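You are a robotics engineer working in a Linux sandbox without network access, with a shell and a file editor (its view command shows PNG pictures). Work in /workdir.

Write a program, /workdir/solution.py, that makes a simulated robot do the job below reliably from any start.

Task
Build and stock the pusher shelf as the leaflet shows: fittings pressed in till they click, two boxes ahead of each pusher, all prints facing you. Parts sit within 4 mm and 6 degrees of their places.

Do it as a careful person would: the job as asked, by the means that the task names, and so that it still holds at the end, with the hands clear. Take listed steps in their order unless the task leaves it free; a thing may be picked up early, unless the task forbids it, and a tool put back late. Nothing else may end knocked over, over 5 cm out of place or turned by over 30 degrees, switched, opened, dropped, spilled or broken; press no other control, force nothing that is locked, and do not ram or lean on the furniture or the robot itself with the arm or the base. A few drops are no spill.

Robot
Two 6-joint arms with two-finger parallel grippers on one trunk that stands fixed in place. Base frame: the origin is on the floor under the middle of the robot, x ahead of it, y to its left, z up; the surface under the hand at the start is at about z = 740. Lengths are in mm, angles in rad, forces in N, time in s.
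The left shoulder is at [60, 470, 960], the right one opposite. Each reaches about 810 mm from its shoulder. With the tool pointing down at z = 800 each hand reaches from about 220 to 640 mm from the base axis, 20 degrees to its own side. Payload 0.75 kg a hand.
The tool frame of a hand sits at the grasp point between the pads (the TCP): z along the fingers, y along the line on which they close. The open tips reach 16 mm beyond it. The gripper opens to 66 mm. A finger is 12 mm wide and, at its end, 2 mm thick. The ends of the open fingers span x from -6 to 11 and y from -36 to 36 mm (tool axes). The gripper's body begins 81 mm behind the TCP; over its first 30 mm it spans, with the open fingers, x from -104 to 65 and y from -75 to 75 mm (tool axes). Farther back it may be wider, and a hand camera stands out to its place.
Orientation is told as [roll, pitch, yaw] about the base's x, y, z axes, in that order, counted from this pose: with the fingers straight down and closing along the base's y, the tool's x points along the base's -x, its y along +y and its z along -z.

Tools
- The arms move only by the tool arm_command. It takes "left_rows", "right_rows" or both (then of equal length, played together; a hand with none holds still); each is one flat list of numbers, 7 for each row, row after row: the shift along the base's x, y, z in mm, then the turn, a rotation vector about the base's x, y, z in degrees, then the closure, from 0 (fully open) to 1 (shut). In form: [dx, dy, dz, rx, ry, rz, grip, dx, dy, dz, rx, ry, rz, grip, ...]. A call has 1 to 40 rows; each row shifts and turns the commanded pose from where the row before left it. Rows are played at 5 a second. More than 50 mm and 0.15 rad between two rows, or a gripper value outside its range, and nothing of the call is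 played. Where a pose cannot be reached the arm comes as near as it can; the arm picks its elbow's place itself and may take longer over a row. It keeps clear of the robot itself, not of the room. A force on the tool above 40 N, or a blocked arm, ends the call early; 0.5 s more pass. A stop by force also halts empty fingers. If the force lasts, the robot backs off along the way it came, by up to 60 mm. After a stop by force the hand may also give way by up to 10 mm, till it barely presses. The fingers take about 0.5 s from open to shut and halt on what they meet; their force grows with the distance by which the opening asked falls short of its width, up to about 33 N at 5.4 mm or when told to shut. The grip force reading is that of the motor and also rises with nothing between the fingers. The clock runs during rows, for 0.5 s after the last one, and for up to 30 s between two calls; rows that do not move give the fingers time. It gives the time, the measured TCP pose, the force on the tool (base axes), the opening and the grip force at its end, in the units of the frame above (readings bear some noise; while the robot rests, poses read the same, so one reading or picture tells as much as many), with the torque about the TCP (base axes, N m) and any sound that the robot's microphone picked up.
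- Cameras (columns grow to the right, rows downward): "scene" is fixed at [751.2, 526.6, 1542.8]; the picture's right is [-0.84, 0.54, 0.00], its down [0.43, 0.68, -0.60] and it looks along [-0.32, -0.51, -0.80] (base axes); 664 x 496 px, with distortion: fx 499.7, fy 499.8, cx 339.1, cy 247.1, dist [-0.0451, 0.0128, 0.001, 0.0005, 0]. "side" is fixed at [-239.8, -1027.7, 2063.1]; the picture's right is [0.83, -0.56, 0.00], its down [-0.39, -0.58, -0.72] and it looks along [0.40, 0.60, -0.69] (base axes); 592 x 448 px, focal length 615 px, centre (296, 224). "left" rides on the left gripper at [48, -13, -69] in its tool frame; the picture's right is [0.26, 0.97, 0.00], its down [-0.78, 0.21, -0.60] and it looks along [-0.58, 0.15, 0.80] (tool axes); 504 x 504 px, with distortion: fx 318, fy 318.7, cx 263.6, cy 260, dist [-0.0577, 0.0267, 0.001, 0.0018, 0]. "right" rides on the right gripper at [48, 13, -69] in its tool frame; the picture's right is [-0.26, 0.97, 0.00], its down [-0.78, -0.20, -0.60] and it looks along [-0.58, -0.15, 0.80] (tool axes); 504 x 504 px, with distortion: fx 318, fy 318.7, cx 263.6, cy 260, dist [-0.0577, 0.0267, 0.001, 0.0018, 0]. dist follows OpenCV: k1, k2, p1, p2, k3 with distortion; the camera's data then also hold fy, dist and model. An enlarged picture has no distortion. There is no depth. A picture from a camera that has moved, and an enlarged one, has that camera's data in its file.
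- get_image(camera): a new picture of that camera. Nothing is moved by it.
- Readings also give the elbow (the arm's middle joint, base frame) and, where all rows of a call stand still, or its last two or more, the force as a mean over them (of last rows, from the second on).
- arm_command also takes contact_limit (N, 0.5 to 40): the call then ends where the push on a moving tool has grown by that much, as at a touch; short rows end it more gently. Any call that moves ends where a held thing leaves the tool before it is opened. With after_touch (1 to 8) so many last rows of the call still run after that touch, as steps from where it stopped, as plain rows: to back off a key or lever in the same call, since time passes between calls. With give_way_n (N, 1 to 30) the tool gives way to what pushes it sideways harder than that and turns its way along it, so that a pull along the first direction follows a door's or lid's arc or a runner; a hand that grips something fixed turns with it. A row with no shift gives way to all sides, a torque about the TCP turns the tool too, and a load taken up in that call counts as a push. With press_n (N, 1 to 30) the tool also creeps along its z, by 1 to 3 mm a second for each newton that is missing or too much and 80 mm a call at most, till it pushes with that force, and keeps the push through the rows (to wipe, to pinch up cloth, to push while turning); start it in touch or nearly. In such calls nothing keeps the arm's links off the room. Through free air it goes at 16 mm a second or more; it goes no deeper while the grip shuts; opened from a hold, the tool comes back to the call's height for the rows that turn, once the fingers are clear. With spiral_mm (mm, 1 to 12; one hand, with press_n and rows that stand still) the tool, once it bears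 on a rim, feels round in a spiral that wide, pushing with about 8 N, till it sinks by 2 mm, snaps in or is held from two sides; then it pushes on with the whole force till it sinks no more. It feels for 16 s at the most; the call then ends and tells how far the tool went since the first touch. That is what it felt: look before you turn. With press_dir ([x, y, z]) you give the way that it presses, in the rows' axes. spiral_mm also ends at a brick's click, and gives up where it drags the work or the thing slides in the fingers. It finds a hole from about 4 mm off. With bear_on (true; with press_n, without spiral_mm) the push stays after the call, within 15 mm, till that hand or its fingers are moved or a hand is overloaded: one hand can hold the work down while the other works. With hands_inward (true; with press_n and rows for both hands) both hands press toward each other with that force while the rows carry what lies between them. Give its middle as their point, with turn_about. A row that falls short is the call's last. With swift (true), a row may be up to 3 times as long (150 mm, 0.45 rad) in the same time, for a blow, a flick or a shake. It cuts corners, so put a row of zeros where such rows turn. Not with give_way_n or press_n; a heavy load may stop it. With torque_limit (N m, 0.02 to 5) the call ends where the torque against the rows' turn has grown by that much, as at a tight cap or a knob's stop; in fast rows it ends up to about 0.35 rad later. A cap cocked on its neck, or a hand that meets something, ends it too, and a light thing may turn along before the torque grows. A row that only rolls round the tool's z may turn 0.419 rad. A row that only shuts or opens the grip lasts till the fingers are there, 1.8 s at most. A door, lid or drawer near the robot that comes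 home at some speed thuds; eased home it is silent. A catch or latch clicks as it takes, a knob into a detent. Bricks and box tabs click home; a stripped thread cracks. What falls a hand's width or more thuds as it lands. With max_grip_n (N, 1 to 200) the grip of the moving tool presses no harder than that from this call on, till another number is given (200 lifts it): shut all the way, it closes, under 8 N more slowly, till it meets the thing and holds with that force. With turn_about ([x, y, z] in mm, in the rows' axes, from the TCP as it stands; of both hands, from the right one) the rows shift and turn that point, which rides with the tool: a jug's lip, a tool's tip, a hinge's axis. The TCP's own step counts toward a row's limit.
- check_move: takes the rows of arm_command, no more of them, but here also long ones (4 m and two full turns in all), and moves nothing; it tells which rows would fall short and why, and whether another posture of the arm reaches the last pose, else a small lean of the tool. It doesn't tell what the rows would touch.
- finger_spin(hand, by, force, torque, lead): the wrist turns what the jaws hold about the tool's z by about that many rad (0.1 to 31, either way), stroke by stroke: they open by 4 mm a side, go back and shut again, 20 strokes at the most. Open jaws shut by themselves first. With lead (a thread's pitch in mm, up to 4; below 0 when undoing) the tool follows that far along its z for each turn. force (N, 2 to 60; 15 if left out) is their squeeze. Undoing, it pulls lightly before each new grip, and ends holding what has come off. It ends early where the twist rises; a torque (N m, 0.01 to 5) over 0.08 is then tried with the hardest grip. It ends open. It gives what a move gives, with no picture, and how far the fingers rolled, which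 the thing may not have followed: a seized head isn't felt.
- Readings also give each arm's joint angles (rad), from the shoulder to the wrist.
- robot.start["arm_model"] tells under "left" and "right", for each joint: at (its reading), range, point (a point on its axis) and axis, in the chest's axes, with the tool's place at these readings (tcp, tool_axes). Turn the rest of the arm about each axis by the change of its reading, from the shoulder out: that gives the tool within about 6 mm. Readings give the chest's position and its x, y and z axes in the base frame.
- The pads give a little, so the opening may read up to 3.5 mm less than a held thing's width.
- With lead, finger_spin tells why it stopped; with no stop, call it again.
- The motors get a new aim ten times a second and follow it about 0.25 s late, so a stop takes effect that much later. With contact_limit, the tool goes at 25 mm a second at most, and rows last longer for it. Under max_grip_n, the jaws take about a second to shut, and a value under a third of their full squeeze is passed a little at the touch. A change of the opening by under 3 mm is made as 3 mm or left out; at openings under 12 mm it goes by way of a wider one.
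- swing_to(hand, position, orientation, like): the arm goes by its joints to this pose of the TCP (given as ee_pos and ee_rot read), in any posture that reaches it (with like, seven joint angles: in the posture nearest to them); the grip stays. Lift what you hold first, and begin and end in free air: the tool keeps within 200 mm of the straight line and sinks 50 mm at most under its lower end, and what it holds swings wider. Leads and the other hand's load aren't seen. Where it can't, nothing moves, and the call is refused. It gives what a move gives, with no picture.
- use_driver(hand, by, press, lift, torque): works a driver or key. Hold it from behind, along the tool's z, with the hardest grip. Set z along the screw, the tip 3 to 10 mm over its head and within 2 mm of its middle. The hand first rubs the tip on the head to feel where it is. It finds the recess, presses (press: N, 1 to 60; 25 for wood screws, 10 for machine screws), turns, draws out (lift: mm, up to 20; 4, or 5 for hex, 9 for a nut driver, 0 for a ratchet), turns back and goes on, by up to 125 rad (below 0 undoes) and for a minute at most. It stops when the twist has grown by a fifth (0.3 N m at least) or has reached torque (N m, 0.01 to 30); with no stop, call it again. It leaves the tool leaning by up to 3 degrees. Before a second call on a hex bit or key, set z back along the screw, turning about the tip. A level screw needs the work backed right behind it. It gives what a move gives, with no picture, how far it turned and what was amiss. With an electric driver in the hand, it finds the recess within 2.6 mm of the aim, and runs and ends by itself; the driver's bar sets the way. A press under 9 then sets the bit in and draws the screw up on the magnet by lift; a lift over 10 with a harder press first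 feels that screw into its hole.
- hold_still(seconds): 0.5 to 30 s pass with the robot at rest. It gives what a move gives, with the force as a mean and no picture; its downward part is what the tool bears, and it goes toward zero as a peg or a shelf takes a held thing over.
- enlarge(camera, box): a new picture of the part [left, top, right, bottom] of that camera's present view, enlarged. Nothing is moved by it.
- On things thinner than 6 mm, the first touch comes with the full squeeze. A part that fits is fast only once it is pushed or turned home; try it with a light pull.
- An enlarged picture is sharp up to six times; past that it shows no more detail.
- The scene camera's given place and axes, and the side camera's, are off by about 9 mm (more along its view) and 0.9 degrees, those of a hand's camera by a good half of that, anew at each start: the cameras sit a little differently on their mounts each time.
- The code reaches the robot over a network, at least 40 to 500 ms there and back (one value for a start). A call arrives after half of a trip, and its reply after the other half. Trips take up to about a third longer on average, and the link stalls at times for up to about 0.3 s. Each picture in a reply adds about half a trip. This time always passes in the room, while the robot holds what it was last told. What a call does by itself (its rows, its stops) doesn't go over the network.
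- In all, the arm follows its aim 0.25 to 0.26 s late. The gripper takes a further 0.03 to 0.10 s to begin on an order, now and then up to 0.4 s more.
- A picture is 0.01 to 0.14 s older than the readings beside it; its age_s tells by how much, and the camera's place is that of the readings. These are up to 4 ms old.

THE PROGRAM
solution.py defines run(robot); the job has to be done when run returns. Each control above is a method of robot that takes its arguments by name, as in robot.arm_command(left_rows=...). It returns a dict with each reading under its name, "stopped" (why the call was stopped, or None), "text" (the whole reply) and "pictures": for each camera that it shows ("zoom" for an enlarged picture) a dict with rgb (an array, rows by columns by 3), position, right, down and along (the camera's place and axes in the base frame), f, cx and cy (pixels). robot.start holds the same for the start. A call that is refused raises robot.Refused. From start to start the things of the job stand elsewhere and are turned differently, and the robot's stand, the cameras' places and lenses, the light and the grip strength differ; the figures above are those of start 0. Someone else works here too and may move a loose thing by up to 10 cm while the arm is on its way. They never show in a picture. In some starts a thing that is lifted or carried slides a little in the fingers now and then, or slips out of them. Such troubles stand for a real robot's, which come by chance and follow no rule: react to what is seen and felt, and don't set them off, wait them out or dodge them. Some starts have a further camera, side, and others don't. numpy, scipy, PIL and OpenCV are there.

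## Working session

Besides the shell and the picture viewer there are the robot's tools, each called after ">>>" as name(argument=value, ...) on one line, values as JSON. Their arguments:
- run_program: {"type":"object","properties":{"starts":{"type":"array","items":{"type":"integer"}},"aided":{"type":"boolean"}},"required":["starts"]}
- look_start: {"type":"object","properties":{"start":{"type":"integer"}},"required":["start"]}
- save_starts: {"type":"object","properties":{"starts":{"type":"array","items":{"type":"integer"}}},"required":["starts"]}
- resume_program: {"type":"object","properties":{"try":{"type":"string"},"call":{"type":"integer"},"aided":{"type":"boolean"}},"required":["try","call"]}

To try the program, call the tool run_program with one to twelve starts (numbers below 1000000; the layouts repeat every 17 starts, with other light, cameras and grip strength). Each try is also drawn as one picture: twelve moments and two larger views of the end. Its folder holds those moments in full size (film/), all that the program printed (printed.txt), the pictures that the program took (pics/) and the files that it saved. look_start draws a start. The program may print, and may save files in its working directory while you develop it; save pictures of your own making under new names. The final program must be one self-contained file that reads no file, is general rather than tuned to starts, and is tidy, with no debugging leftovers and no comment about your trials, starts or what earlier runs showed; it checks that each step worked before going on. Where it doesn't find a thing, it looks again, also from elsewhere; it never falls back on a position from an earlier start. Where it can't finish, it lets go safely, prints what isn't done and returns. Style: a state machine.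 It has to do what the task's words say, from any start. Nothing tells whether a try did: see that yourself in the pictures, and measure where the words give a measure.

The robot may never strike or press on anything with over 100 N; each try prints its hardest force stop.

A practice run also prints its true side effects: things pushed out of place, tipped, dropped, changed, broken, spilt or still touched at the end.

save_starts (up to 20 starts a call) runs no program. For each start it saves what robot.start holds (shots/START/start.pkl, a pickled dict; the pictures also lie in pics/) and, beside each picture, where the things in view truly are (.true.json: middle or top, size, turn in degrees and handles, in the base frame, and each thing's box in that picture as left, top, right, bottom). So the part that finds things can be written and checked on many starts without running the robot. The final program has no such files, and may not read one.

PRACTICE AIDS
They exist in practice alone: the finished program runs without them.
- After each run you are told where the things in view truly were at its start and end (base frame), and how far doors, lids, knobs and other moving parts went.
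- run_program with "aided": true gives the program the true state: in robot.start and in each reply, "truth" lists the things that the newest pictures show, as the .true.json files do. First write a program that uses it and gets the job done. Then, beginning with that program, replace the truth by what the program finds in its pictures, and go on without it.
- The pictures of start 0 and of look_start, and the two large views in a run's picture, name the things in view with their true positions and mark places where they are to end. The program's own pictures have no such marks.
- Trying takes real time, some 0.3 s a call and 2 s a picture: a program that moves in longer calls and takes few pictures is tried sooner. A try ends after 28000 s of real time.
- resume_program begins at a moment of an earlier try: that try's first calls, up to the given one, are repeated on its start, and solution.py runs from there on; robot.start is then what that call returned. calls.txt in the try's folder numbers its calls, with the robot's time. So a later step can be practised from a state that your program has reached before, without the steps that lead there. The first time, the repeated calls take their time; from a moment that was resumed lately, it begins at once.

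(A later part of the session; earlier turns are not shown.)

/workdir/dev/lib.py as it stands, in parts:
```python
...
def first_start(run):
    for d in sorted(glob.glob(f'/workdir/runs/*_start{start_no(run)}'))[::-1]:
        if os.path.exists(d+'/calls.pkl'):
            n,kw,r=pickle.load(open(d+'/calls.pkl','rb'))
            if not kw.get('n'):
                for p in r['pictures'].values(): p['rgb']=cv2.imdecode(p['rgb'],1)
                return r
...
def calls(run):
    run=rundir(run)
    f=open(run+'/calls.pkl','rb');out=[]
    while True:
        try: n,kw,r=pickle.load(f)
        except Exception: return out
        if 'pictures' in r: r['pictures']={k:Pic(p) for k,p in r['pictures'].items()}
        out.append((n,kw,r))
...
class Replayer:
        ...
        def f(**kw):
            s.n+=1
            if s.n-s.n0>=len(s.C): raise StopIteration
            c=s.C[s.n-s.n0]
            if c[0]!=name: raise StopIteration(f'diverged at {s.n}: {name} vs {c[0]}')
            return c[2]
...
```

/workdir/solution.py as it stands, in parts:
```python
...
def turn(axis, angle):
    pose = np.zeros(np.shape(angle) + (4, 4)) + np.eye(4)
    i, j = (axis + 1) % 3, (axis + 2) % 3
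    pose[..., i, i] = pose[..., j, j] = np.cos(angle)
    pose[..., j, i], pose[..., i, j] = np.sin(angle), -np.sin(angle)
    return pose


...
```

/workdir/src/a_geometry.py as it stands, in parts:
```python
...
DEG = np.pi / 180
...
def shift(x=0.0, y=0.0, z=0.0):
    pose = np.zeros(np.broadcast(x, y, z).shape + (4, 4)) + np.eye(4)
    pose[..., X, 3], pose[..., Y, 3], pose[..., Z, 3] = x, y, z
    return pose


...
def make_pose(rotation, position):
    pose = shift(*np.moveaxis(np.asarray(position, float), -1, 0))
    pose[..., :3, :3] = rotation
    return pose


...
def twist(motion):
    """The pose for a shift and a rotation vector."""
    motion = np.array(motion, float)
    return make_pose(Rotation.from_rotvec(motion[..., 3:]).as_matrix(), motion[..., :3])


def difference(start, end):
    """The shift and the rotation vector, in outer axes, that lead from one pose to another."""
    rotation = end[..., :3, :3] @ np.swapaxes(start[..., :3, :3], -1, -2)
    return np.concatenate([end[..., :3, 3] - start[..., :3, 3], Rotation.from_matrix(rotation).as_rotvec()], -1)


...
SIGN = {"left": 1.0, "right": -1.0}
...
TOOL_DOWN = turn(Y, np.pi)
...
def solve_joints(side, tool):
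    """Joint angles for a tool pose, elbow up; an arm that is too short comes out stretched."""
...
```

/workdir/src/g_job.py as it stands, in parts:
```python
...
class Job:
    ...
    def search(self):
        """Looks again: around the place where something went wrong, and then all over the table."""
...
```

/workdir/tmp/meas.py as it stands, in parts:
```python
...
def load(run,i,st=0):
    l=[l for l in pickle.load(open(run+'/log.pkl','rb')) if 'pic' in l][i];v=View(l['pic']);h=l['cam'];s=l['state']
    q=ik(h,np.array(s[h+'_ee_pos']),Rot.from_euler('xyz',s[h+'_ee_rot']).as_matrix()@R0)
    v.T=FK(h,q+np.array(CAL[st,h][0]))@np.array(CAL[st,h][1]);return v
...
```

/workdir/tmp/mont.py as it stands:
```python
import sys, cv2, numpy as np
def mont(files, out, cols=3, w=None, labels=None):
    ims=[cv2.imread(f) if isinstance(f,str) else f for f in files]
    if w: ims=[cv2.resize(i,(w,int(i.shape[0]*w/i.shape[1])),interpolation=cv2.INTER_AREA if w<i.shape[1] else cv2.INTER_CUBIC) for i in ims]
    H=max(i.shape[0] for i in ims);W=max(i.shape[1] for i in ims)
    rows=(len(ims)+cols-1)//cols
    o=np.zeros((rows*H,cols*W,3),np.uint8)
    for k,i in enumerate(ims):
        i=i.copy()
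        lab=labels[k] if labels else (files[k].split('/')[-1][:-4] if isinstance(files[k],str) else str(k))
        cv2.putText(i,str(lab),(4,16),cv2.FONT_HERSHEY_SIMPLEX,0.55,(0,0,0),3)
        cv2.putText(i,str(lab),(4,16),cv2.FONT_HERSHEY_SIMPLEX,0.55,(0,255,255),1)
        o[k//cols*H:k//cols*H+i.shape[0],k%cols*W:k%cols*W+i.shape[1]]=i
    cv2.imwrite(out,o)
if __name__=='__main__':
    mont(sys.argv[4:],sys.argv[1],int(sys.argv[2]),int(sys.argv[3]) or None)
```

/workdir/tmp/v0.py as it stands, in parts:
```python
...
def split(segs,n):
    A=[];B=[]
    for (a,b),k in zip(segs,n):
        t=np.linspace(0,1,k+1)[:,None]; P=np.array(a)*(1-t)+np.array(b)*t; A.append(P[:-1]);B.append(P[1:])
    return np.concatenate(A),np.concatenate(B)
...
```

```bash
cd /workdir; cat > tmp/sag2.py <<'E'
exec(open('/workdir/dev/lib.py').read())
def meas(r,side): return make_pose(Rotation.from_euler("xyz", r[side+"_ee_rot"]).as_matrix(), r[side+"_ee_pos"]) @ TOOL_DOWN
run,side='042_start2','right'
C=calls(run)
cmd=meas(C[0][2],side);t0=0;mprev=cmd
for i,(n,kw,r) in enumerate(C[:135]):
    if n!='arm_command': continue
    if side+'_rows' in kw:
        rows=np.array(kw[side+'_rows']).reshape(-1,7);Q=[]
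        for row in rows:
            cmd=make_pose(Rotation.from_rotvec(row[3:6]*DEG).as_matrix()@cmd[:3,:3],cmd[:3,3]+row[:3]);Q.append(solve_joints(side,cmd))
        m=meas(r,side);q=solve_joints(side,m)
        if 30<i: print(i,len(rows),'dt %.1f'%(r['time']-t0-.2*len(rows)),q.round(2),'move',(q-solve_joints(side,mprev)).round(2),((Q[-1]-q)*1e3).round().astype(int),(difference(m,cmd)*[1,1,1,57,57,57]).round().astype(int),np.array(r[side+'_contact_force']).round().astype(int))
        mprev=m
    t0=r['time']
E
export OMP_NUM_THREADS=1 OPENBLAS_NUM_THREADS=1; python3 tmp/sag2.py | cut -c1-190 | head -48
```

```text
31 1 dt 1.2 [ 0.6  0.3  1.4 -0.6  0.8  0.9] move [ 0.  0. -0. -0. -0.  0.] [-2 -9 -6  5  9  0] [ 0 -2  6  0  0  0] [-1 -2  0]
32 14 dt 0.9 [0.9 0.5 0.9 0.1 1.8 0.3] move [ 0.3  0.2 -0.5  0.7  1.  -0.6] [ 4 -2 -1 -8 -4 -5] [ 0  1  1  0 -1  0] [-2 -2 -1]
34 7 dt 1.3 [ 0.7  0.4  1.1 -0.   1.5 -0.2] move [-0.2 -0.1  0.1 -0.1 -0.3 -0.4] [  7 -18  -8 -17   3   4] [ 0  0 12  0 -2  0] [5 4 1]
36 9 dt 1.2 [ 0.5 -0.2  1.8  0.1  1.7  0.3] move [-0.2 -0.6  0.7  0.1  0.2  0.4] [ -9 -11   7  -7   7  -1] [-1 -5  1  0  0  0] [4 2 2]
38 8 dt 1.3 [ 0.3  0.3  1.2 -0.   1.6  0. ] move [-0.2  0.5 -0.5 -0.1 -0.1 -0.2] [  7   6 -20 -13   4   5] [ 3  2  4 -1 -1  0] [-7 -2 -2]
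40 13 dt 1.3 [ 0.2  0.3  1.2 -0.2  1.8 -1.4] move [-0.1  0.  -0.1 -0.2  0.2 -1.4] [ -1 -38  23 -17 -35   3] [ 0 -4  9 -1 -3  0] [ 1  1 -1]
42 6 dt 1.3 [ 0.2  0.1  1.6  0.2  1.4 -1.4] move [ 0.1 -0.1  0.4  0.3 -0.4 -0. ] [  6 -31  26 -13 -35  -1] [-1  0  5  0 -2  0] [5 1 0]
44 22 dt 1.2 [ 0.6  0.4  1.2 -0.1  1.6  1.6] move [ 0.4  0.2 -0.3 -0.3  0.2  3. ] [-4 -2 -7 13  1  1] [1 1 3 1 0 0] [-4 -4 -1]
46 11 dt 1.3 [ 0.2 -0.3  1.9  0.   1.5  0.2] move [-0.4 -0.7  0.7  0.1 -0.1 -1.3] [  3  -9  14 -10  -9   2] [-2 -2 -2 -1  0  0] [4 1 1]
56 13 dt 0.8 [ 1.   0.3  1.6 -0.5  1.1  0.4] move [ 0.8  0.6 -0.3 -0.6 -0.4  0.2] [  7   6 -15 -13   7  16] [ 1  4  3  0 -1  0] [-3 -4 -2]
58 13 dt 1.3 [ 0.2  0.7  1.   0.5  1.5 -1.2] move [-0.8  0.4 -0.7  1.   0.4 -1.6] [  5 -11   0 -11 -16  -7] [ 3  2  5  0 -2  0] [-2  0  0]
60 13 dt 1.2 [ 0.4  0.9  0.6  0.3  1.5 -2.4] move [ 0.1  0.2 -0.4 -0.2  0.  -1.1] [  3 -60 103   4 -88 -24] [ 1  2  6  1 -3  0] [-9 -5 -2]
62 13 dt 1.3 [ 0.7  0.8  0.7 -0.2  1.6 -1. ] move [ 0.3 -0.1  0.1 -0.5  0.1  1.4] [  8 -56  52 -20 -41  17] [-1  0 17  1 -3  0] [6 5 1]
64 16 dt 1.3 [ 0.3 -0.3  1.9 -0.   1.5  0.3] move [-0.5 -1.   1.2  0.2 -0.1  1.3] [ 0 -6  7 -4  1 11] [-2 -1  0  0  0 -1] [4 2 2]
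65 1 dt 31.0 [ 0.3 -0.3  1.9 -0.   1.5  0.3] move [-0. -0.  0.  0.  0.  0.] [ 4 -2  2 -7  1  5] [-1  0  0  0  0  0] [1 0 0]
66 12 dt 0.8 [ 0.5  0.7  1.4 -0.   1.1 -0.2] move [ 0.2  1.  -0.5  0.  -0.4 -0.5] [  1   6 -15 -21  -6   6] [ 6 -1  1 -1 -1  0] [-6 -3  1]
68 4 dt 1.4 [ 0.4  0.8  1.4 -0.   1.  -0.2] move [-0.   0.1  0.  -0.  -0.1  0. ] [  0  10 -10 -24   1  19] [ 3 -3 -2 -1  0  0] [1 0 0]
70 2 dt 1.4 [ 0.5  0.8  1.4 -0.   1.  -0.2] move [ 0. -0.  0. -0. -0.  0.] [  7  11 -14 -18   5  12] [ 2  1 -2 -1  0  0] [0 0 2]
71 4 dt 0.8 [ 0.5  0.8  1.4 -0.   1.  -0.2] move [ 0.  0. -0.  0. -0. -0.] [  6   9 -22 -12  -3   0] [ 6  4  1  0 -1  1] [-5 -4  1]
72 2 dt 0.8 [ 0.5  0.8  1.4 -0.   0.9 -0.2] move [ 0.  0. -0. -0. -0. -0.] [  5   8 -20 -18   2   7] [ 5  2  1  0 -1  0] [-4 -2  1]
73 2 dt 0.8 [ 0.5  0.8  1.4 -0.   1.  -0.2] move [-0.  0.  0.  0.  0. -0.] [  6   6 -21 -23   7  25] [ 5  2  2 -1 -1  0] [-3 -1  1]
74 1 dt 1.5 [ 0.5  0.8  1.4 -0.   1.  -0.2] move [ 0.  0. -0. -0.  0.  0.] [  5   4 -15 -18  -5  14] [ 5  2  2  0 -1  0] [-5 -3  2]
75 6 dt 0.8 [ 0.5  0.7  1.3 -0.   1.1 -0.2] move [ 0.  -0.1 -0.   0.   0.1  0. ] [  5 -28 -10 -17  -4  11] [ 8  3 17  0 -3  0] [ 0  0 -3]
76 22 dt 0.9 [ 0.2  0.8  1.2 -0.1  1.2  1.7] move [-0.3  0.1 -0.1 -0.   0.1  1.9] [ -8   2 -13  16   1 -16] [4 0 2 1 0 0] [-3 -1  1]
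78 4 dt 1.4 [ 0.2  0.8  1.3 -0.   1.   1.7] move [-0.   0.   0.1  0.1 -0.2 -0.1] [-15   3 -11  23   6 -29] [ 3 -4  1  1  0  0] [2 0 1]
79 3 dt 0.8 [ 0.2  0.8  1.3 -0.   1.   1.7] move [-0.  0. -0.  0.  0. -0.] [-10   3 -26  15   4 -23] [ 8 -2  5  1 -1  0] [-5 -1  1]
80 2 dt 0.8 [0.2 0.8 1.3 0.  1.  1.7] move [-0.  0. -0.  0. -0. -0.] [-10   4 -17  23  -5 -26] [ 7  0  3  1 -1  0] [-6 -1  1]
81 2 dt 0.8 [0.2 0.8 1.3 0.  1.  1.7] move [-0.  0. -0.  0. -0. -0.] [-10   7 -17  23   3 -28] [ 4 -1  1  1  0  0] [-3 -1  1]
82 5 dt 0.8 [ 0.2  0.8  1.3 -0.   1.   1.7] move [ 0.  0.  0. -0. -0.  0.] [ -4  10  -7  18  -4 -15] [ 1  1 -3  1  0  0] [-3 -1  5]
83 2 dt 0.8 [ 0.2  0.8  1.3 -0.   1.   1.7] move [ 0.  0. -0. -0. -0.  0.] [ -6  12  -6  21  -8 -19] [ 1  1 -5  1  0  0] [ 0 -1  8]
84 1 dt 1.0 [ 0.2  0.8  1.3 -0.   1.   1.7] move [ 0.  0. -0.  0. -0.  0.] [ -6   8  -5  19  -5 -20] [ 1  0 -3  1  0  0] [ 1 -1  5]
85 7 dt 0.8 [ 0.2  0.7  1.3 -0.   1.1  1.7] move [-0.  -0.1 -0.  -0.   0.2  0. ] [ -5 -18 -26  17   3 -15] [10  2 17  1 -2  0] [ 0  0 -2]
87 1 dt 2.3 [ 0.2  0.7  1.3 -0.   1.1  1.7] move [-0. -0. -0.  0.  0. -0.] [ -5 -18 -20  17  -2 -15] [ 9  2 15  1 -2  0] [-1  0 -3]
88 17 dt 0.8 [ 0.1  1.   0.7  0.1  1.3 -0.2] move [-0.   0.2 -0.6  0.1  0.2 -1.9] [  0   1 -22 -15   4   2] [ 4 -2  7 -1 -1  0] [-8 -1  0]
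90 1 dt 1.6 [ 0.1  1.   0.7  0.1  1.3 -0.2] move [ 0.  0. -0. -0.  0.  0.] [  0  -6  -7 -14  -4   1] [ 3 -2  6 -1 -1  0] [-3  0  1]
91 5 dt 0.8 [ 0.2  0.9  0.9  0.   1.  -0.2] move [ 0.  -0.1  0.3 -0.  -0.3  0. ] [  9 -28  -6 -23  -2  21] [ 5  3 19 -1 -2  0] [ 9  2 -2]
92 3 dt 0.8 [ 0.2  0.9  0.9  0.   1.  -0.2] move [ 0. -0. -0. -0.  0.  0.] [  7  -3 -16 -15  -4  10] [ 5  3  8  0 -1  0] [-8 -2  1]
94 2 dt 1.3 [ 0.2  0.9  0.9  0.   1.  -0.2] move [ 0.  0. -0.  0. -0. -0.] [  6   0 -12 -13  -2   4] [ 3  2  4  0 -1  0] [-2  0  1]
95 2 dt 0.8 [ 0.2  0.9  0.9  0.   1.  -0.2] move [-0.  0.  0. -0.  0. -0.] [  7   4 -15 -23   7  20] [ 2  0  2 -1  0  0] [-1 -1  1]
96 5 dt 0.8 [ 0.2  0.9  0.9  0.   1.  -0.2] move [ 0.  0.  0.  0. -0.  0.] [ -2   5 -15 -20   6  19] [ 3 -4  1 -1  0 -1] [-1  0  2]
97 3 dt 0.8 [ 0.2  0.9  0.9  0.   1.  -0.2] move [-0.  0. -0. -0.  0. -0.] [  2   0 -21 -24   4  13] [ 6 -2  7 -1 -1  0] [-3  0  1]
98 3 dt 0.8 [ 0.2  0.9  0.9  0.   1.  -0.2] move [ 0.  0. -0.  0.  0. -0.] [  2 -24 -17 -15   3   4] [ 8  0 20  0 -2  0] [ 0  1 -1]
99 1 dt 1.0 [ 0.2  0.9  0.9  0.   1.  -0.2] move [ 0.  0. -0.  0.  0. -0.] [  2 -25 -15 -16  -3  12] [ 8  0 20  0 -2  0] [-1  0  0]
100 5 dt 0.8 [ 0.2  0.9  0.9  0.   1.1 -0.2] move [ 0.  -0.1 -0.  -0.   0.1  0. ] [  2 -24 -33 -18  11  19] [ 9 -1 26  0 -3 -1] [-1  0 -3]
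101 18 dt 0.9 [ 0.6  0.7  1.3 -0.3  1.4  2.1] move [ 0.4 -0.3  0.4 -0.3  0.3  2.4] [ -9  -3   8  14 -19  -7] [ 1 -1 -2  1  0  0] [0 1 0]
103 6 dt 1.4 [ 0.5  0.7  1.4 -0.2  1.2  2.1] move [-0.   0.   0.1  0.1 -0.2 -0. ] [-15   2   2  24 -14 -19] [ 2 -2 -2  1  0  0] [0 0 2]
104 4 dt 0.8 [ 0.5  0.7  1.4 -0.2  1.2  2.1] move [ 0. -0. -0.  0.  0.  0.] [ -6 -27 -10  19 -13 -15] [ 8  5 15  2 -2  0] [ 1  0 -2]
105 2 dt 0.8 [ 0.5  0.7  1.4 -0.2  1.2  2.1] move [ 0. -0.  0. -0. -0. -0.] [ -7 -25 -11  13 -15 -18] [ 9  4 14  2 -2  0] [-1  0 -2]
```

```bash
cd /workdir; cat > tmp/sag3.py <<'E'
exec(open('/workdir/dev/lib.py').read())
def meas(r,side): return make_pose(Rotation.from_euler("xyz", r[side+"_ee_rot"]).as_matrix(), r[side+"_ee_pos"]) @ TOOL_DOWN
S=[]
for run in('042_start2','042_start4','042_start0','041_start6','041_start0'):
    C=calls(run)
    for side in SIGN:
        cmd=meas(C[0][2],side);cur=[];mprev=cmd
        for i,(n,kw,r) in enumerate(C):
            if n!='arm_command' or side+'_rows' not in kw: continue
            path=[cmd]
            for row in np.array(kw[side+'_rows']).reshape(-1,7):
                cmd=make_pose(Rotation.from_rotvec(row[3:6]*DEG).as_matrix()@cmd[:3,:3],cmd[:3,3]+row[:3]);path.append(cmd)
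            m=meas(r,side)
            if 'out of reach' in r['text'] or r['stopped'] or 'spiral_mm' in kw:
                S.append((run,side,cur));cur=[];cmd=mprev=m;continue
            cur.append((i,np.array(path),solve_joints(side,mprev),solve_joints(side,m),np.array(r[side+'_contact_force']),r[side+'_width']));mprev=m
        S.append((run,side,cur))
pickle.dump(S,open('tmp/sag.pkl','wb'))
print([(r[-8:],s[0],len(c)) for r,s,c in S])
E
export OMP_NUM_THREADS=1 OPENBLAS_NUM_THREADS=1; python3 tmp/sag3.py
cat > tmp/sag4.py <<'E'
exec(open('/workdir/dev/lib.py').read())
S=[s for s in pickle.load(open('tmp/sag.pkl','rb')) if len(s[2])>60]
def direction(side,path,q0,q1):
    Q=solve_joints(side,path);d=np.zeros(6)
    for j in range(6):
        x=Q[:,j]-Q[-1,j];k=np.flatnonzero(abs(x)>0.06)
        if len(k): d[j]=-np.sign(x[k[-1]]) if (x[k[-1]:]*np.sign(x[k[-1]])).min()>-0.003 else 0
        elif abs(q1[j]-q0[j])>0.012 and abs(x).max()<=abs(x[0])+0.002: d[j]=np.sign(q1[j]-q0[j])
    return d
ALL=[]
for run,side,cur in S:
    cur=[c for c in cur if c[4][2]<7][:400]
    cmd=np.array([c[1][-1] for c in cur]);q=np.array([c[3] for c in cur]);d=np.array([direction(side,c[1],c[2],c[3]) for c in cur])
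    def lag(v): 
        P=shift(*v[:3]*10)@cmd@twist([0,0,0,*v[3:6]*.02]);return (solve_joints(side,P)-q)*1e3
    def res(v): return np.r_[((lag(v)-v[6:12]-v[12:18]*d)[d!=0])/4,v[:6],v[6:12]/10]
    v=least_squares(res,np.zeros(18),loss='soft_l1').x;e=lag(v)-v[6:12]-v[12:18]*d
    print(run[-8:],side[0],len(cur),'init',(v[:3]*10).round(),(v[3:6]*1.14).round(1),'c',v[6:12].round(),'h',v[12:].round(),'mad',np.array([1.48*np.median(abs(e[d[:,j]!=0,j])) for j in range(6)]).round(1))
    ALL.append((side,[c[0] for c in cur],q,d,lag(v),np.array([c[3]-c[2] for c in cur])))
pickle.dump(ALL,open('tmp/sag2.pkl','wb'))
E
python3 tmp/sag4.py
```

```text
[('2_start2', 'l', 182), ('2_start2', 'l', 0), ('2_start2', 'l', 0), ('2_start2', 'l', 0), ('2_start2', 'l', 0), ('2_start2', 'l', 0), ('2_start2', 'l', 101), ('2_start2', 'r', 76), ('2_start2', 'r', 25), ('2_start2', 'r', 853), ('2_start2', 'r', 28), ('2_start4', 'l', 146), ('2_start4', 'r', 181), ('2_start4', 'r', 32), ('2_start4', 'r', 7), ('2_start4', 'r', 86), ('2_start4', 'r', 22), ('2_start4', 'r', 31), ('2_start4', 'r', 18), ('2_start4', 'r', 354), ('2_start4', 'r', 121), ('2_start4', 'r', 176), ('2_start0', 'l', 42), ('2_start0', 'r', 169), ('2_start0', 'r', 11), ('2_start0', 'r', 194), ('2_start0', 'r', 104), ('2_start0', 'r', 32), ('2_start0', 'r', 23), ('2_start0', 'r', 100), ('2_start0', 'r', 134), ('2_start0', 'r', 184), ('2_start0', 'r', 34), ('2_start0', 'r', 5), ('2_start0', 'r', 35), ('2_start0', 'r', 107), ('2_start0', 'r', 81), ('2_start0', 'r', 11), ('2_start0', 'r', 31), ('2_start0', 'r', 19), ('2_start0', 'r', 108), ('2_start0', 'r', 33), ('2_start0', 'r', 11), ('2_start0', 'r', 210), ('2_start0', 'r', 195), ('2_start0', 'r', 33), ('2_start0', 'r', 17), ('2_start0', 'r', 86), ('2_start0', 'r', 29), ('2_start0',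 'r', 29), ('2_start0', 'r', 117), ('2_start0', 'r', 34), ('2_start0', 'r', 34), ('2_start0', 'r', 40), ('2_start0', 'r', 14), ('2_start0', 'r', 13), ('1_start6', 'l', 19), ('1_start6', 'r', 100), ('1_start0', 'l', 19), ('1_start0', 'r', 79)]
2_start2 l 165 init [ 1. -2.  9.] [ 1.1 -0.8 -0. ] c [ -1. -18. -12.  -0.   1.  -0.] h [ 3. 11.  9.  2.  1.  4.] mad [2.8 4.6 5.5 3.9 5.8 4.5]
2_start2 l 101 init [ 2. -2.  4.] [-0.4 -0.1 -0.7] c [  0. -18. -11.  -0.   2.  -3.] h [ 3.  9. 10.  2.  2.  4.] mad [3.2 5.1 6.5 4.  5.2 4.7]
2_start2 r 73 init [1. 1. 6.] [-0.7 -0.8  0.1] c [ -0. -17. -13.  -0.   2.  -0.] h [ 1. 12.  5.  2.  2.  4.] mad [3.3 6.5 5.3 3.6 6.6 4.3]
2_start2 r 400 init [ 2.  4. 28.] [ 2.4 -0.9 -0.3] c [  0. -29.  -3.  -0.   2.   1.] h [ 3. 13.  7.  1.  0.  4.] mad [2.9 5.5 7.3 3.2 5.7 4.3]
2_start4 l 140 init [-0. -0.  8.] [ 1.1 -0.7 -0. ] c [ -0. -18. -11.   0.   1.  -0.] h [2. 9. 8. 3. 1. 6.] mad [2.6 4.7 5.2 3.1 4.3 3.9]
2_start4 r 169 init [0. 0. 8.] [-0.9 -0.8 -0.1] c [ -0. -22.  -9.  -0.   2.   0.] h [ 5. 12.  7.  3.  0.  4.] mad [2.9 4.5 3.6 2.8 5.  4.3]
2_start4 r 82 init [ 6. -1.  2.] [0.7 1.1 0.1] c [ -0. -32.  -1.  -1.   7.  -0.] h [-70.  14.   5.  -0.   1.   1.] mad [nan 2.7 3.5 2.7 2.9 0.6]
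2_start4 r 312 init [7. 3. 7.] [-1.4  0.7  0. ] c [ -2. -19. -13.   0.  -1.  -0.] h [ 3. 14.  6.  2.  0.  3.] mad [3.1 4.7 5.7 3.2 4.3 2.9]
2_start4 r 95 init [ 1.  6. 16.] [-0.7 -1.3  0. ] c [  6. -25.  -7.   1.   3.  -0.] h [ 5. 14.  7.  2.  1.  4.] mad [1.3 2.2 5.4 2.6 3.8 3.6]
2_start4 r 174 init [ 6.  4. 17.] [-1.8  1.  -0.2] c [ -4. -20. -17.   1.   5.   1.] h [ 4. 13.  8.  2.  1.  4.] mad [2.3 2.9 3.1 3.1 4.2 4. ]
2_start0 r 167 init [0. 2. 6.] [-1.  -0.8 -0.2] c [  2. -20.  -5.   0.  -5.   1.] h [ 1. 14.  8.  2. -1.  5.] mad [2.6 4.2 6.7 2.8 5.8 3.2]
2_start0 r 180 init [  9. -15.   2.] [-1.2 -0.3  0.9] c [ -4. -15. -39.  -0.  19.  -3.] h [ 2. 13.  7.  2. -1.  3.] mad [2.  2.7 7.8 2.2 4.8 2.2]
2_start0 r 93 init [  4. -15. -18.] [-1.3 -2.   1.8] c [ 0. -5.  3. 12. -5. -5.] h [-18.  14.  -5.   4.  -4.   4.] mad [0.  5.9 7.5 0.9 7.  3.5]
2_start0 r 81 init [ -3. -11. -21.] [-1.6 -1.6 -0.1] c [-5.  2. 23. -2. -6.  0.] h [ 1. 25.  2.  2. -2. -0.] mad [ 1.7  4.8 11.9  2.7  5.8  6.3]
2_start0 r 129 init [ 4.  4. -4.] [ 0.5  0.5 -0.4] c [ -1.  -9. -15.   0.  -8.   2.] h [ 2. 12.  5.  3. -0.  5.] mad [1.2 4.8 7.6 2.4 3.6 3.4]
2_start0 r 146 init [ 5. -1.  2.] [0.  0.4 0. ] c [ 0. -4. -5.  0. -7. -0.] h [-3. 15. 12.  2.  0.  2.] mad [2.4 2.4 4.5 4.  3.6 4.6]
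2_start0 r 103 init [ 4. -3. 12.] [0.9 0.9 0. ] c [ -0. -28.  -4.   0.   6.  -0.] h [-6. 17. -1.  3. -3.  4.] mad [0.  6.1 5.1 3.6 6.  2.3]
2_start0 r 78 init [ -4. -11. -10.] [-1.5 -1.4 -0. ] c [  0. -16.  -2.   0. -13.   0.] h [-43.  13.   2.   2.  -2.   2.] mad [nan 4.9 9.3 2.3 4.  2.7]
2_start0 r 94 init [ 2. -1.  5.] [ 0.6  0.4 -0.3] c [-8. -4. -6.  1.  2.  1.] h [ 6. 16. -1.  2. -2.  3.] mad [ 0.7  4.4 10.   3.5  5.9  2.5]
2_start0 r 167 init [ 8. -2. -5.] [0.2 0.  0.1] c [ -6. -13. -20.   0.  -1.  -0.] h [ 5. 14.  6.  1. -0.  4.] mad [2.2 5.7 8.9 2.7 5.1 3.6]
2_start0 r 190 init [  9. -24.   4.] [-1.8 -0.8  1.3] c [-10. -28. -34.  -1.  28.  -4.] h [ 4. 13.  2.  2. -2.  1.] mad [ 3.1  6.5 12.4  1.8  7.5  3.1]
2_start0 r 78 init [ -2.   2. -10.] [-0.6 -0.3 -0. ] c [-0. -8. -2. -2. -3.  0.] h [73. 19.  1.  1. -2.  4.] mad [nan 1.8 7.6 2.1 4.4 1.8]
2_start0 r 72 init [  1.  -2. -11.] [-0.8 -0.2  0.1] c [12. -2. -7.  3. -2. -1.] h [ 8. 14.  7.  3. -1.  4.] mad [ 6.7 14.2  5.8  4.5  4.6  2.9]
1_start6 r 99 init [1. 1. 9.] [-1.1 -0.9  0.1] c [ -2. -16.  -8.  -0.  -3.  -0.] h [ 4. 10.  9.  2.  1.  6.] mad [4.9 4.5 4.6 3.3 4.3 4.4]
1_start0 r 79 init [-1.  1. 10.] [-1.1 -0.8 -0.1] c [  2. -23.  -9.   1.   5.   0.] h [ 2. 11.  7.  3.  0.  5.] mad [3.8 6.  8.  2.8 5.6 3.8]
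numpy/_core/fromnumeric.py:3860: RuntimeWarning: Mean of empty slice.
  return _methods._mean(a, axis=axis, dtype=dtype,
numpy/_core/_methods.py:144: RuntimeWarning: invalid value encountered in scalar divide
  ret = ret.dtype.type(ret / rcount)
```

```bash
cd /workdir; cat > tmp/sag5.py <<'E'
exec(open('/workdir/dev/lib.py').read())
A=pickle.load(open('tmp/sag2.pkl','rb'));A=[A[i] for i in(0,1,2,4,5,7,10,23,24)]
H=np.array([3,12,8,2,1,4.5])
for j in range(6):
    P=[];Z0=[]
    for side,ids,q,d,lag,mv in A:
        ids=np.array(ids);c=np.median((lag-H*d)[d[:,j]!=0,j]);L=lag[:,j]-c;dc=mv[:,j]*1e3+np.r_[0,np.diff(L)]
        for k in range(1,len(L)):
            if ids[k]-ids[k-1]<4 and abs(mv[k]).max()<0.06:
                P.append((L[k-1],dc[k],L[k],mv[k,j]*1e3))
    P=np.array(P);pre=P[:,0]+P[:,1]
    out=[]
    for lo,hi in((-99,-25),(-25,-15),(-15,-9),(-9,-4),(-4,4),(4,9),(9,15),(15,25),(25,99)):
        m=(pre>=lo)&(pre<hi);out.append('%5.1f/%3.1f(%3d)'%(P[m,2].mean(),P[m,2].std(),m.sum()) if m.sum()>3 else ' '*14)
    big=abs(pre)>H[j]+6;e=P[big,2]-H[j]*np.sign(pre[big]);print(j,*out)
    z=abs(P[:,1])<0.7;print('   no command: n',z.sum(),'moved sd %.1f'%P[z,3].std(),'corr lag %.2f'%np.corrcoef(P[z,0],P[z,2])[0,1])
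E
export OMP_NUM_THREADS=1 OPENBLAS_NUM_THREADS=1; python3 tmp/sag5.py
```

```text
0 -36.0/16.1(  6)                 -4.8/1.9( 11)  -4.4/1.4(114)  -0.2/2.3(404)   5.3/1.3(206)   8.0/3.8( 32)  14.0/7.6( 13)               
   no command: n 636 moved sd 1.3 corr lag 0.96
1 -16.4/4.3( 24) -16.1/3.0(127) -11.5/2.3( 72)  -6.8/2.6( 16)   1.8/2.4( 52)   6.4/1.7(102)  10.1/2.6(186)  13.3/3.5(130)  13.4/3.5( 82)
   no command: n 278 moved sd 2.0 corr lag 0.99
2  -9.6/6.0( 31)  -8.9/6.7( 35)  -6.4/3.4( 67)  -4.1/2.7(130)  -0.1/3.0(275)   4.5/3.5(124)   7.4/3.6( 62)   9.3/5.3( 43)   9.0/6.7( 24)
   no command: n 491 moved sd 3.6 corr lag 0.86
3  -6.0/6.2( 10)  -4.4/4.6( 31)  -3.4/3.5( 89)  -2.9/2.8(136)  -0.1/2.5(285)   2.2/3.1(119)   2.8/2.8( 82)   3.9/5.0( 29)  13.9/8.6( 10)
   no command: n 248 moved sd 2.8 corr lag 0.73
4  -1.5/5.8( 57)  -4.4/5.5( 65)  -2.8/5.5(117)  -2.3/4.5(107)   0.0/4.1(245)   1.2/4.8( 95)   2.8/4.8( 63)   1.6/3.9( 31)   3.7/4.0( 11)
   no command: n 190 moved sd 4.7 corr lag 0.54
5 -12.6/13.0(  6)  -6.7/3.8( 59)  -5.8/4.0(124)  -4.5/2.7(131)   0.3/3.1(138)   3.7/3.3(144)   5.6/3.9(123)   6.9/4.3( 50)   6.5/3.3( 16)
   no command: n 214 moved sd 3.4 corr lag 0.85
```

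```bash
cd /workdir; cat > tmp/q.py <<'E'
exec(open('/workdir/dev/lib.py').read())
import re
C=calls('042_start2')
for i in range(804,811):
    r=C[i][2]
    if 'left_ee_pos' in r: print(i,r['left_ee_pos'],r['left_ee_rot'],r['left_joint angles'],r['left_elbow'],r['right_ee_pos'])
for d in sorted(glob.glob('runs/*/calls.txt')):
    for l in open(d):
        if "robot's body" in l or 'itself' in l: print(d,l[:200]);break
# extremes of joints reached without complaint
Q=[]
for run in('042_start2','042_start4','042_start0'):
    for n,kw,r in calls(run):
        for s in SIGN:
            if n=='arm_command' and s+'_rows' in kw: Q.append(np.delete(r[s+'_joint angles'],2))
Q=np.array(Q);print(Q.min(0),Q.max(0));print(first_start('042_start2')['arm_model']['left'])
E
export OMP_NUM_THREADS=1 OPENBLAS_NUM_THREADS=1; python3 tmp/q.py
```

```text
804 [336.3, 72.4, 851.1] [0.045, 0.719, -2.855] [1.237, 0.567, 0.0, 1.648, -0.867, 1.035, -1.129] [129.1, 269.9, 1180.8] [525.0, -133.2, 864.9]
806 [330.9, 74.8, 817.4] [0.026, 0.687, -2.867] [1.237, 0.623, 0.0, 1.667, -0.866, 0.981, -1.091] [133.0, 259.1, 1168.9] [525.1, -133.2, 865.2]
807 [330.9, 75.0, 817.2] [0.026, 0.687, -2.867] [1.236, 0.623, 0.0, 1.667, -0.866, 0.981, -1.091] [133.0, 259.1, 1168.9] [525.1, -133.2, 865.4]
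808 [330.9, 75.2, 816.9] [0.024, 0.688, -2.868] [1.236, 0.623, 0.0, 1.667, -0.866, 0.981, -1.091] [133.0, 259.1, 1168.9] [525.2, -133.0, 865.7]
809 [330.9, 75.5, 816.5] [0.024, 0.688, -2.868] [1.236, 0.623, 0.0, 1.669, -0.866, 0.981, -1.091] [133.0, 259.1, 1168.9] [525.2, -133.0, 865.8]
810 [330.9, 75.7, 816.3] [0.024, 0.688, -2.868] [1.236, 0.623, 0.0, 1.669, -0.866, 0.981, -1.091] [133.0, 259.1, 1168.9] [525.3, -133.0, 866.0]
[ 0.1 -0.3  0.2 -1.2  0.4 -2.9] [1.5 1.2 2.4 2.  2.  2.7]
{'at': [0.91141, 0.32446, 0.0, 1.38021, -0.00017, 1.46049, 0.90792], 'range': [[-3.05433, 3.05433], [-1.81514, 1.22173], [0.0, 0.0], [0.03491, 3.10669], [-3.05433, 3.05433], [-1.8326, 2.19911], [-3.05433, 3.05433]], 'point': [[60.0, 470.0, -48.0], [60.0, 470.0, 0.0], [60.0, 470.0, 0.0], [153.2, 349.8, 265.4], [274.6, 193.1, 238.7], [335.3, 114.8, 225.3], [333.8, 116.7, 120.6]], 'axis': [[0.0, 0.0, -1.0], [0.7904, 0.6126, 0.0], [0.0, 0.0, 0.0], [0.7904, 0.6126, 0.0], [-0.6071, 0.7834, 0.1334], [0.7904, 0.6126, 0.0001], [0.0143, -0.0187, 0.9997]], 'slides': [False, False, False, False, False, False, False], 'tcp': [332.5, 118.5, 25.6], 'tool_axes': [[-0.9999, 0.0027, 0.0136], [0.003, 0.9998, 0.0187], [-0.0135, 0.0187, -0.9997]]}
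```

```bash
cd /workdir; cp solution.py tmp/sol042.py; cat > tmp/e.py <<'E'

def run(robot):
    import pickle,re
    out=[]
    r=robot.start
    for side in ('left',):
        T0=make_pose(Rotation.from_euler("xyz", r[side+"_ee_rot"]).as_matrix(), r[side+"_ee_pos"]) @ TOOL_DOWN
        for y in (-40,75,170,280):
            for z in (770,850,980):
                for lean,spin in ((0,0),(0,90),(0,170),(38,0),(38,90),(38,170)):
                    T=shift(450,y,z)@turn(Y,-lean*DEG)@turn(Z,-spin*DEG)@TOOL_DOWN
                    d=difference(T0,T)/[1,1,1,DEG,DEG,DEG]
                    rows=[*d,0]+[-8,0,0,0,0,0,0]*39
                    try: t=robot.check_move(**{side+'_rows':[float(v) for v in rows]})['text']
                    except robot.Refused as e: t='REFUSED '+str(e)
                    out.append((side,y,z,lean,spin,t))
    pickle.dump(out,open('out.pkl','wb'));print(out[7][-1][:700])
E
cat src/a_* tmp/e.py > solution.py
```

```text
(no output)
```

>>> run_program(starts=[0])

```text
start 0: the program ran to its end; ended at 18 s after 72 calls; force stops 0; side effects: none; picture: runs/043_start0/film.png
truly, at the start (base frame, mm): pusher shelf deck middle [493.0, -25.0, 748.0], turned -90.0 degrees; eye cream box middle [364.0, 176.0, 781.0], turned -174.0 degrees; eye cream box middle [455.0, -206.0, 781.0], turned -36.0 degrees; neck cream box middle [609.0, 360.0, 781.0], turned 85.0 degrees; neck cream box middle [392.0, -316.0, 781.0], turned 159.0 degrees; hand cream box middle [335.0, 313.0, 781.0], turned 103.0 degrees; hand cream box middle [294.0, -343.0, 781.0], turned -167.0 degrees; price strip middle [288.0, -48.0, 764.0], turned -84.0 degrees; lane divider middle [557.0, 194.0, 745.0], turned 132.0 degrees; lane divider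 middle [629.0, 57.0, 745.0], turned -3.0 degrees; lane divider middle [411.0, 274.0, 745.0], turned 162.0 degrees; lane divider middle [533.0, 292.0, 762.0], turned -86.0 degrees; front fence middle [328.0, -44.0, 771.0], turned -84.0 degrees; pusher track middle [585.0, -178.0, 750.0], turned 97.0 degrees; pusher track middle [570.0, -254.0, 750.0], turned -96.0 degrees; pusher track middle [498.0, -364.0, 751.0], turned -155.0 degrees
truly, at the end (base frame, mm): pusher shelf deck middle [493.0, -25.0, 748.0], turned -90.0 degrees; eye cream box middle [364.0, 176.0, 781.0], turned -174.0 degrees; eye cream box middle [455.0, -206.0, 781.0], turned -36.0 degrees; neck cream box middle [609.0, 360.0, 781.0], turned 85.0 degrees; neck cream box middle [392.0, -316.0, 781.0], turned 159.0 degrees; hand cream box middle [335.0, 313.0, 781.0], turned 103.0 degrees; hand cream box middle [294.0, -343.0, 781.0], turned -167.0 degrees; price strip middle [288.0, -48.0, 764.0], turned -84.0 degrees; lane divider middle [557.0, 194.0, 745.0], turned 132.0 degrees; lane divider middle [629.0, 57.0, 745.0], turned -3.0 degrees; lane divider middle [411.0, 274.0, 745.0], turned 162.0 degrees; lane divider middle [533.0, 292.0, 762.0], turned -86.0 degrees; front fence middle [328.0, -44.0, 771.0], turned -84.0 degrees; pusher track middle [585.0, -178.0, 750.0], turned 97.0 degrees; pusher track middle [570.0, -254.0, 750.0], turned -96.0 degrees; pusher track middle [498.0, -364.0, 751.0], turned -155.0 degrees
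left hand would fall short: row 1, 2, 3, 4, 5, 6, 7, 8, 9, 10 (row 1: the arm is stretched; short by 65.0 mm and 0.419 rad; another posture of the arm reaches the last pose)
```

```bash
cd /workdir; python3 - <<'E'
import pickle,re
for s,y,z,lean,spin,t in pickle.load(open('runs/043_start0/out.pkl','rb')):
    m=re.search(r'row ([\d, ]+) \((.*)',t)
    if m:
        rows=[int(v) for v in m.group(1).split(',')];tail=[r for r in rows if all(k in rows for k in range(r,41))]
        print(y,z,lean,spin,'first',rows[0],'x',450-8*(tail[0]-1) if tail else None,m.group(2)[:60] if rows[0]>1 else '')
E
```

```text
-40 770 0 0 first 1 x 202 
-40 770 0 90 first 1 x 226 
-40 770 0 170 first 1 x 202 
-40 770 38 0 first 23 x 274 row 23: the arm would meet the robot's body; short by 7.0 mm
-40 770 38 90 first 21 x 290 row 21: the arm would meet the robot's body; short by 7.0 mm
-40 770 38 170 first 16 x 330 row 16: the arm would meet the robot's body; short by 9.0 mm
-40 850 0 0 first 1 x None 
-40 850 0 90 first 1 x None 
-40 850 0 170 first 1 x None 
-40 850 38 90 first 32 x 202 row 32: the arm would meet the robot's body; short by 10.0 m
-40 980 0 0 first 1 x None 
-40 980 0 90 first 1 x None 
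-40 980 0 170 first 1 x None 
-40 980 38 170 first 1 x None 
75 770 0 0 first 32 x 202 row 32: the arm would meet the robot's body; short by 4.0 mm
75 770 0 90 first 29 x 226 row 29: the arm would meet the robot's body; short by 10.0 m
75 770 0 170 first 32 x 202 row 32: the arm would meet the robot's body; short by 11.0 m
75 770 38 0 first 23 x 274 row 23: the arm would meet the robot's body; short by 7.0 mm
75 770 38 90 first 21 x 290 row 21: the arm would meet the robot's body; short by 7.0 mm
75 770 38 170 first 16 x 330 row 16: the arm would meet the robot's body; short by 9.0 mm
75 850 38 90 first 32 x 202 row 32: the arm would meet the robot's body; short by 10.0 m
170 770 0 0 first 32 x 202 row 32: the arm would meet the robot's body; short by 4.0 mm
170 770 0 90 first 29 x 226 row 29: the arm would meet the robot's body; short by 10.0 m
170 770 0 170 first 32 x 202 row 32: the arm would meet the robot's body; short by 11.0 m
170 770 38 0 first 23 x 274 row 23: the arm would meet the robot's body; short by 7.0 mm
170 770 38 90 first 21 x 290 row 21: the arm would meet the robot's body; short by 7.0 mm
170 770 38 170 first 16 x 330 row 16: the arm would meet the robot's body; short by 9.0 mm
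170 850 38 90 first 32 x 202 row 32: the arm would meet the robot's body; short by 10.0 m
280 770 0 0 first 32 x 202 row 32: the arm would meet the robot's body; short by 4.0 mm
280 770 0 90 first 29 x 226 row 29: the arm would meet the robot's body; short by 10.0 m
280 770 0 170 first 32 x 202 row 32: the arm would meet the robot's body; short by 11.0 m
280 770 38 0 first 23 x 274 row 23: the arm would meet the robot's body; short by 6.0 mm
280 770 38 90 first 21 x 290 row 21: the arm would meet the robot's body; short by 7.0 mm
280 770 38 170 first 16 x 330 row 16: the arm would meet the robot's body; short by 9.0 mm
280 850 38 90 first 32 x 202 row 32: the arm would meet the robot's body; short by 10.0 m
```

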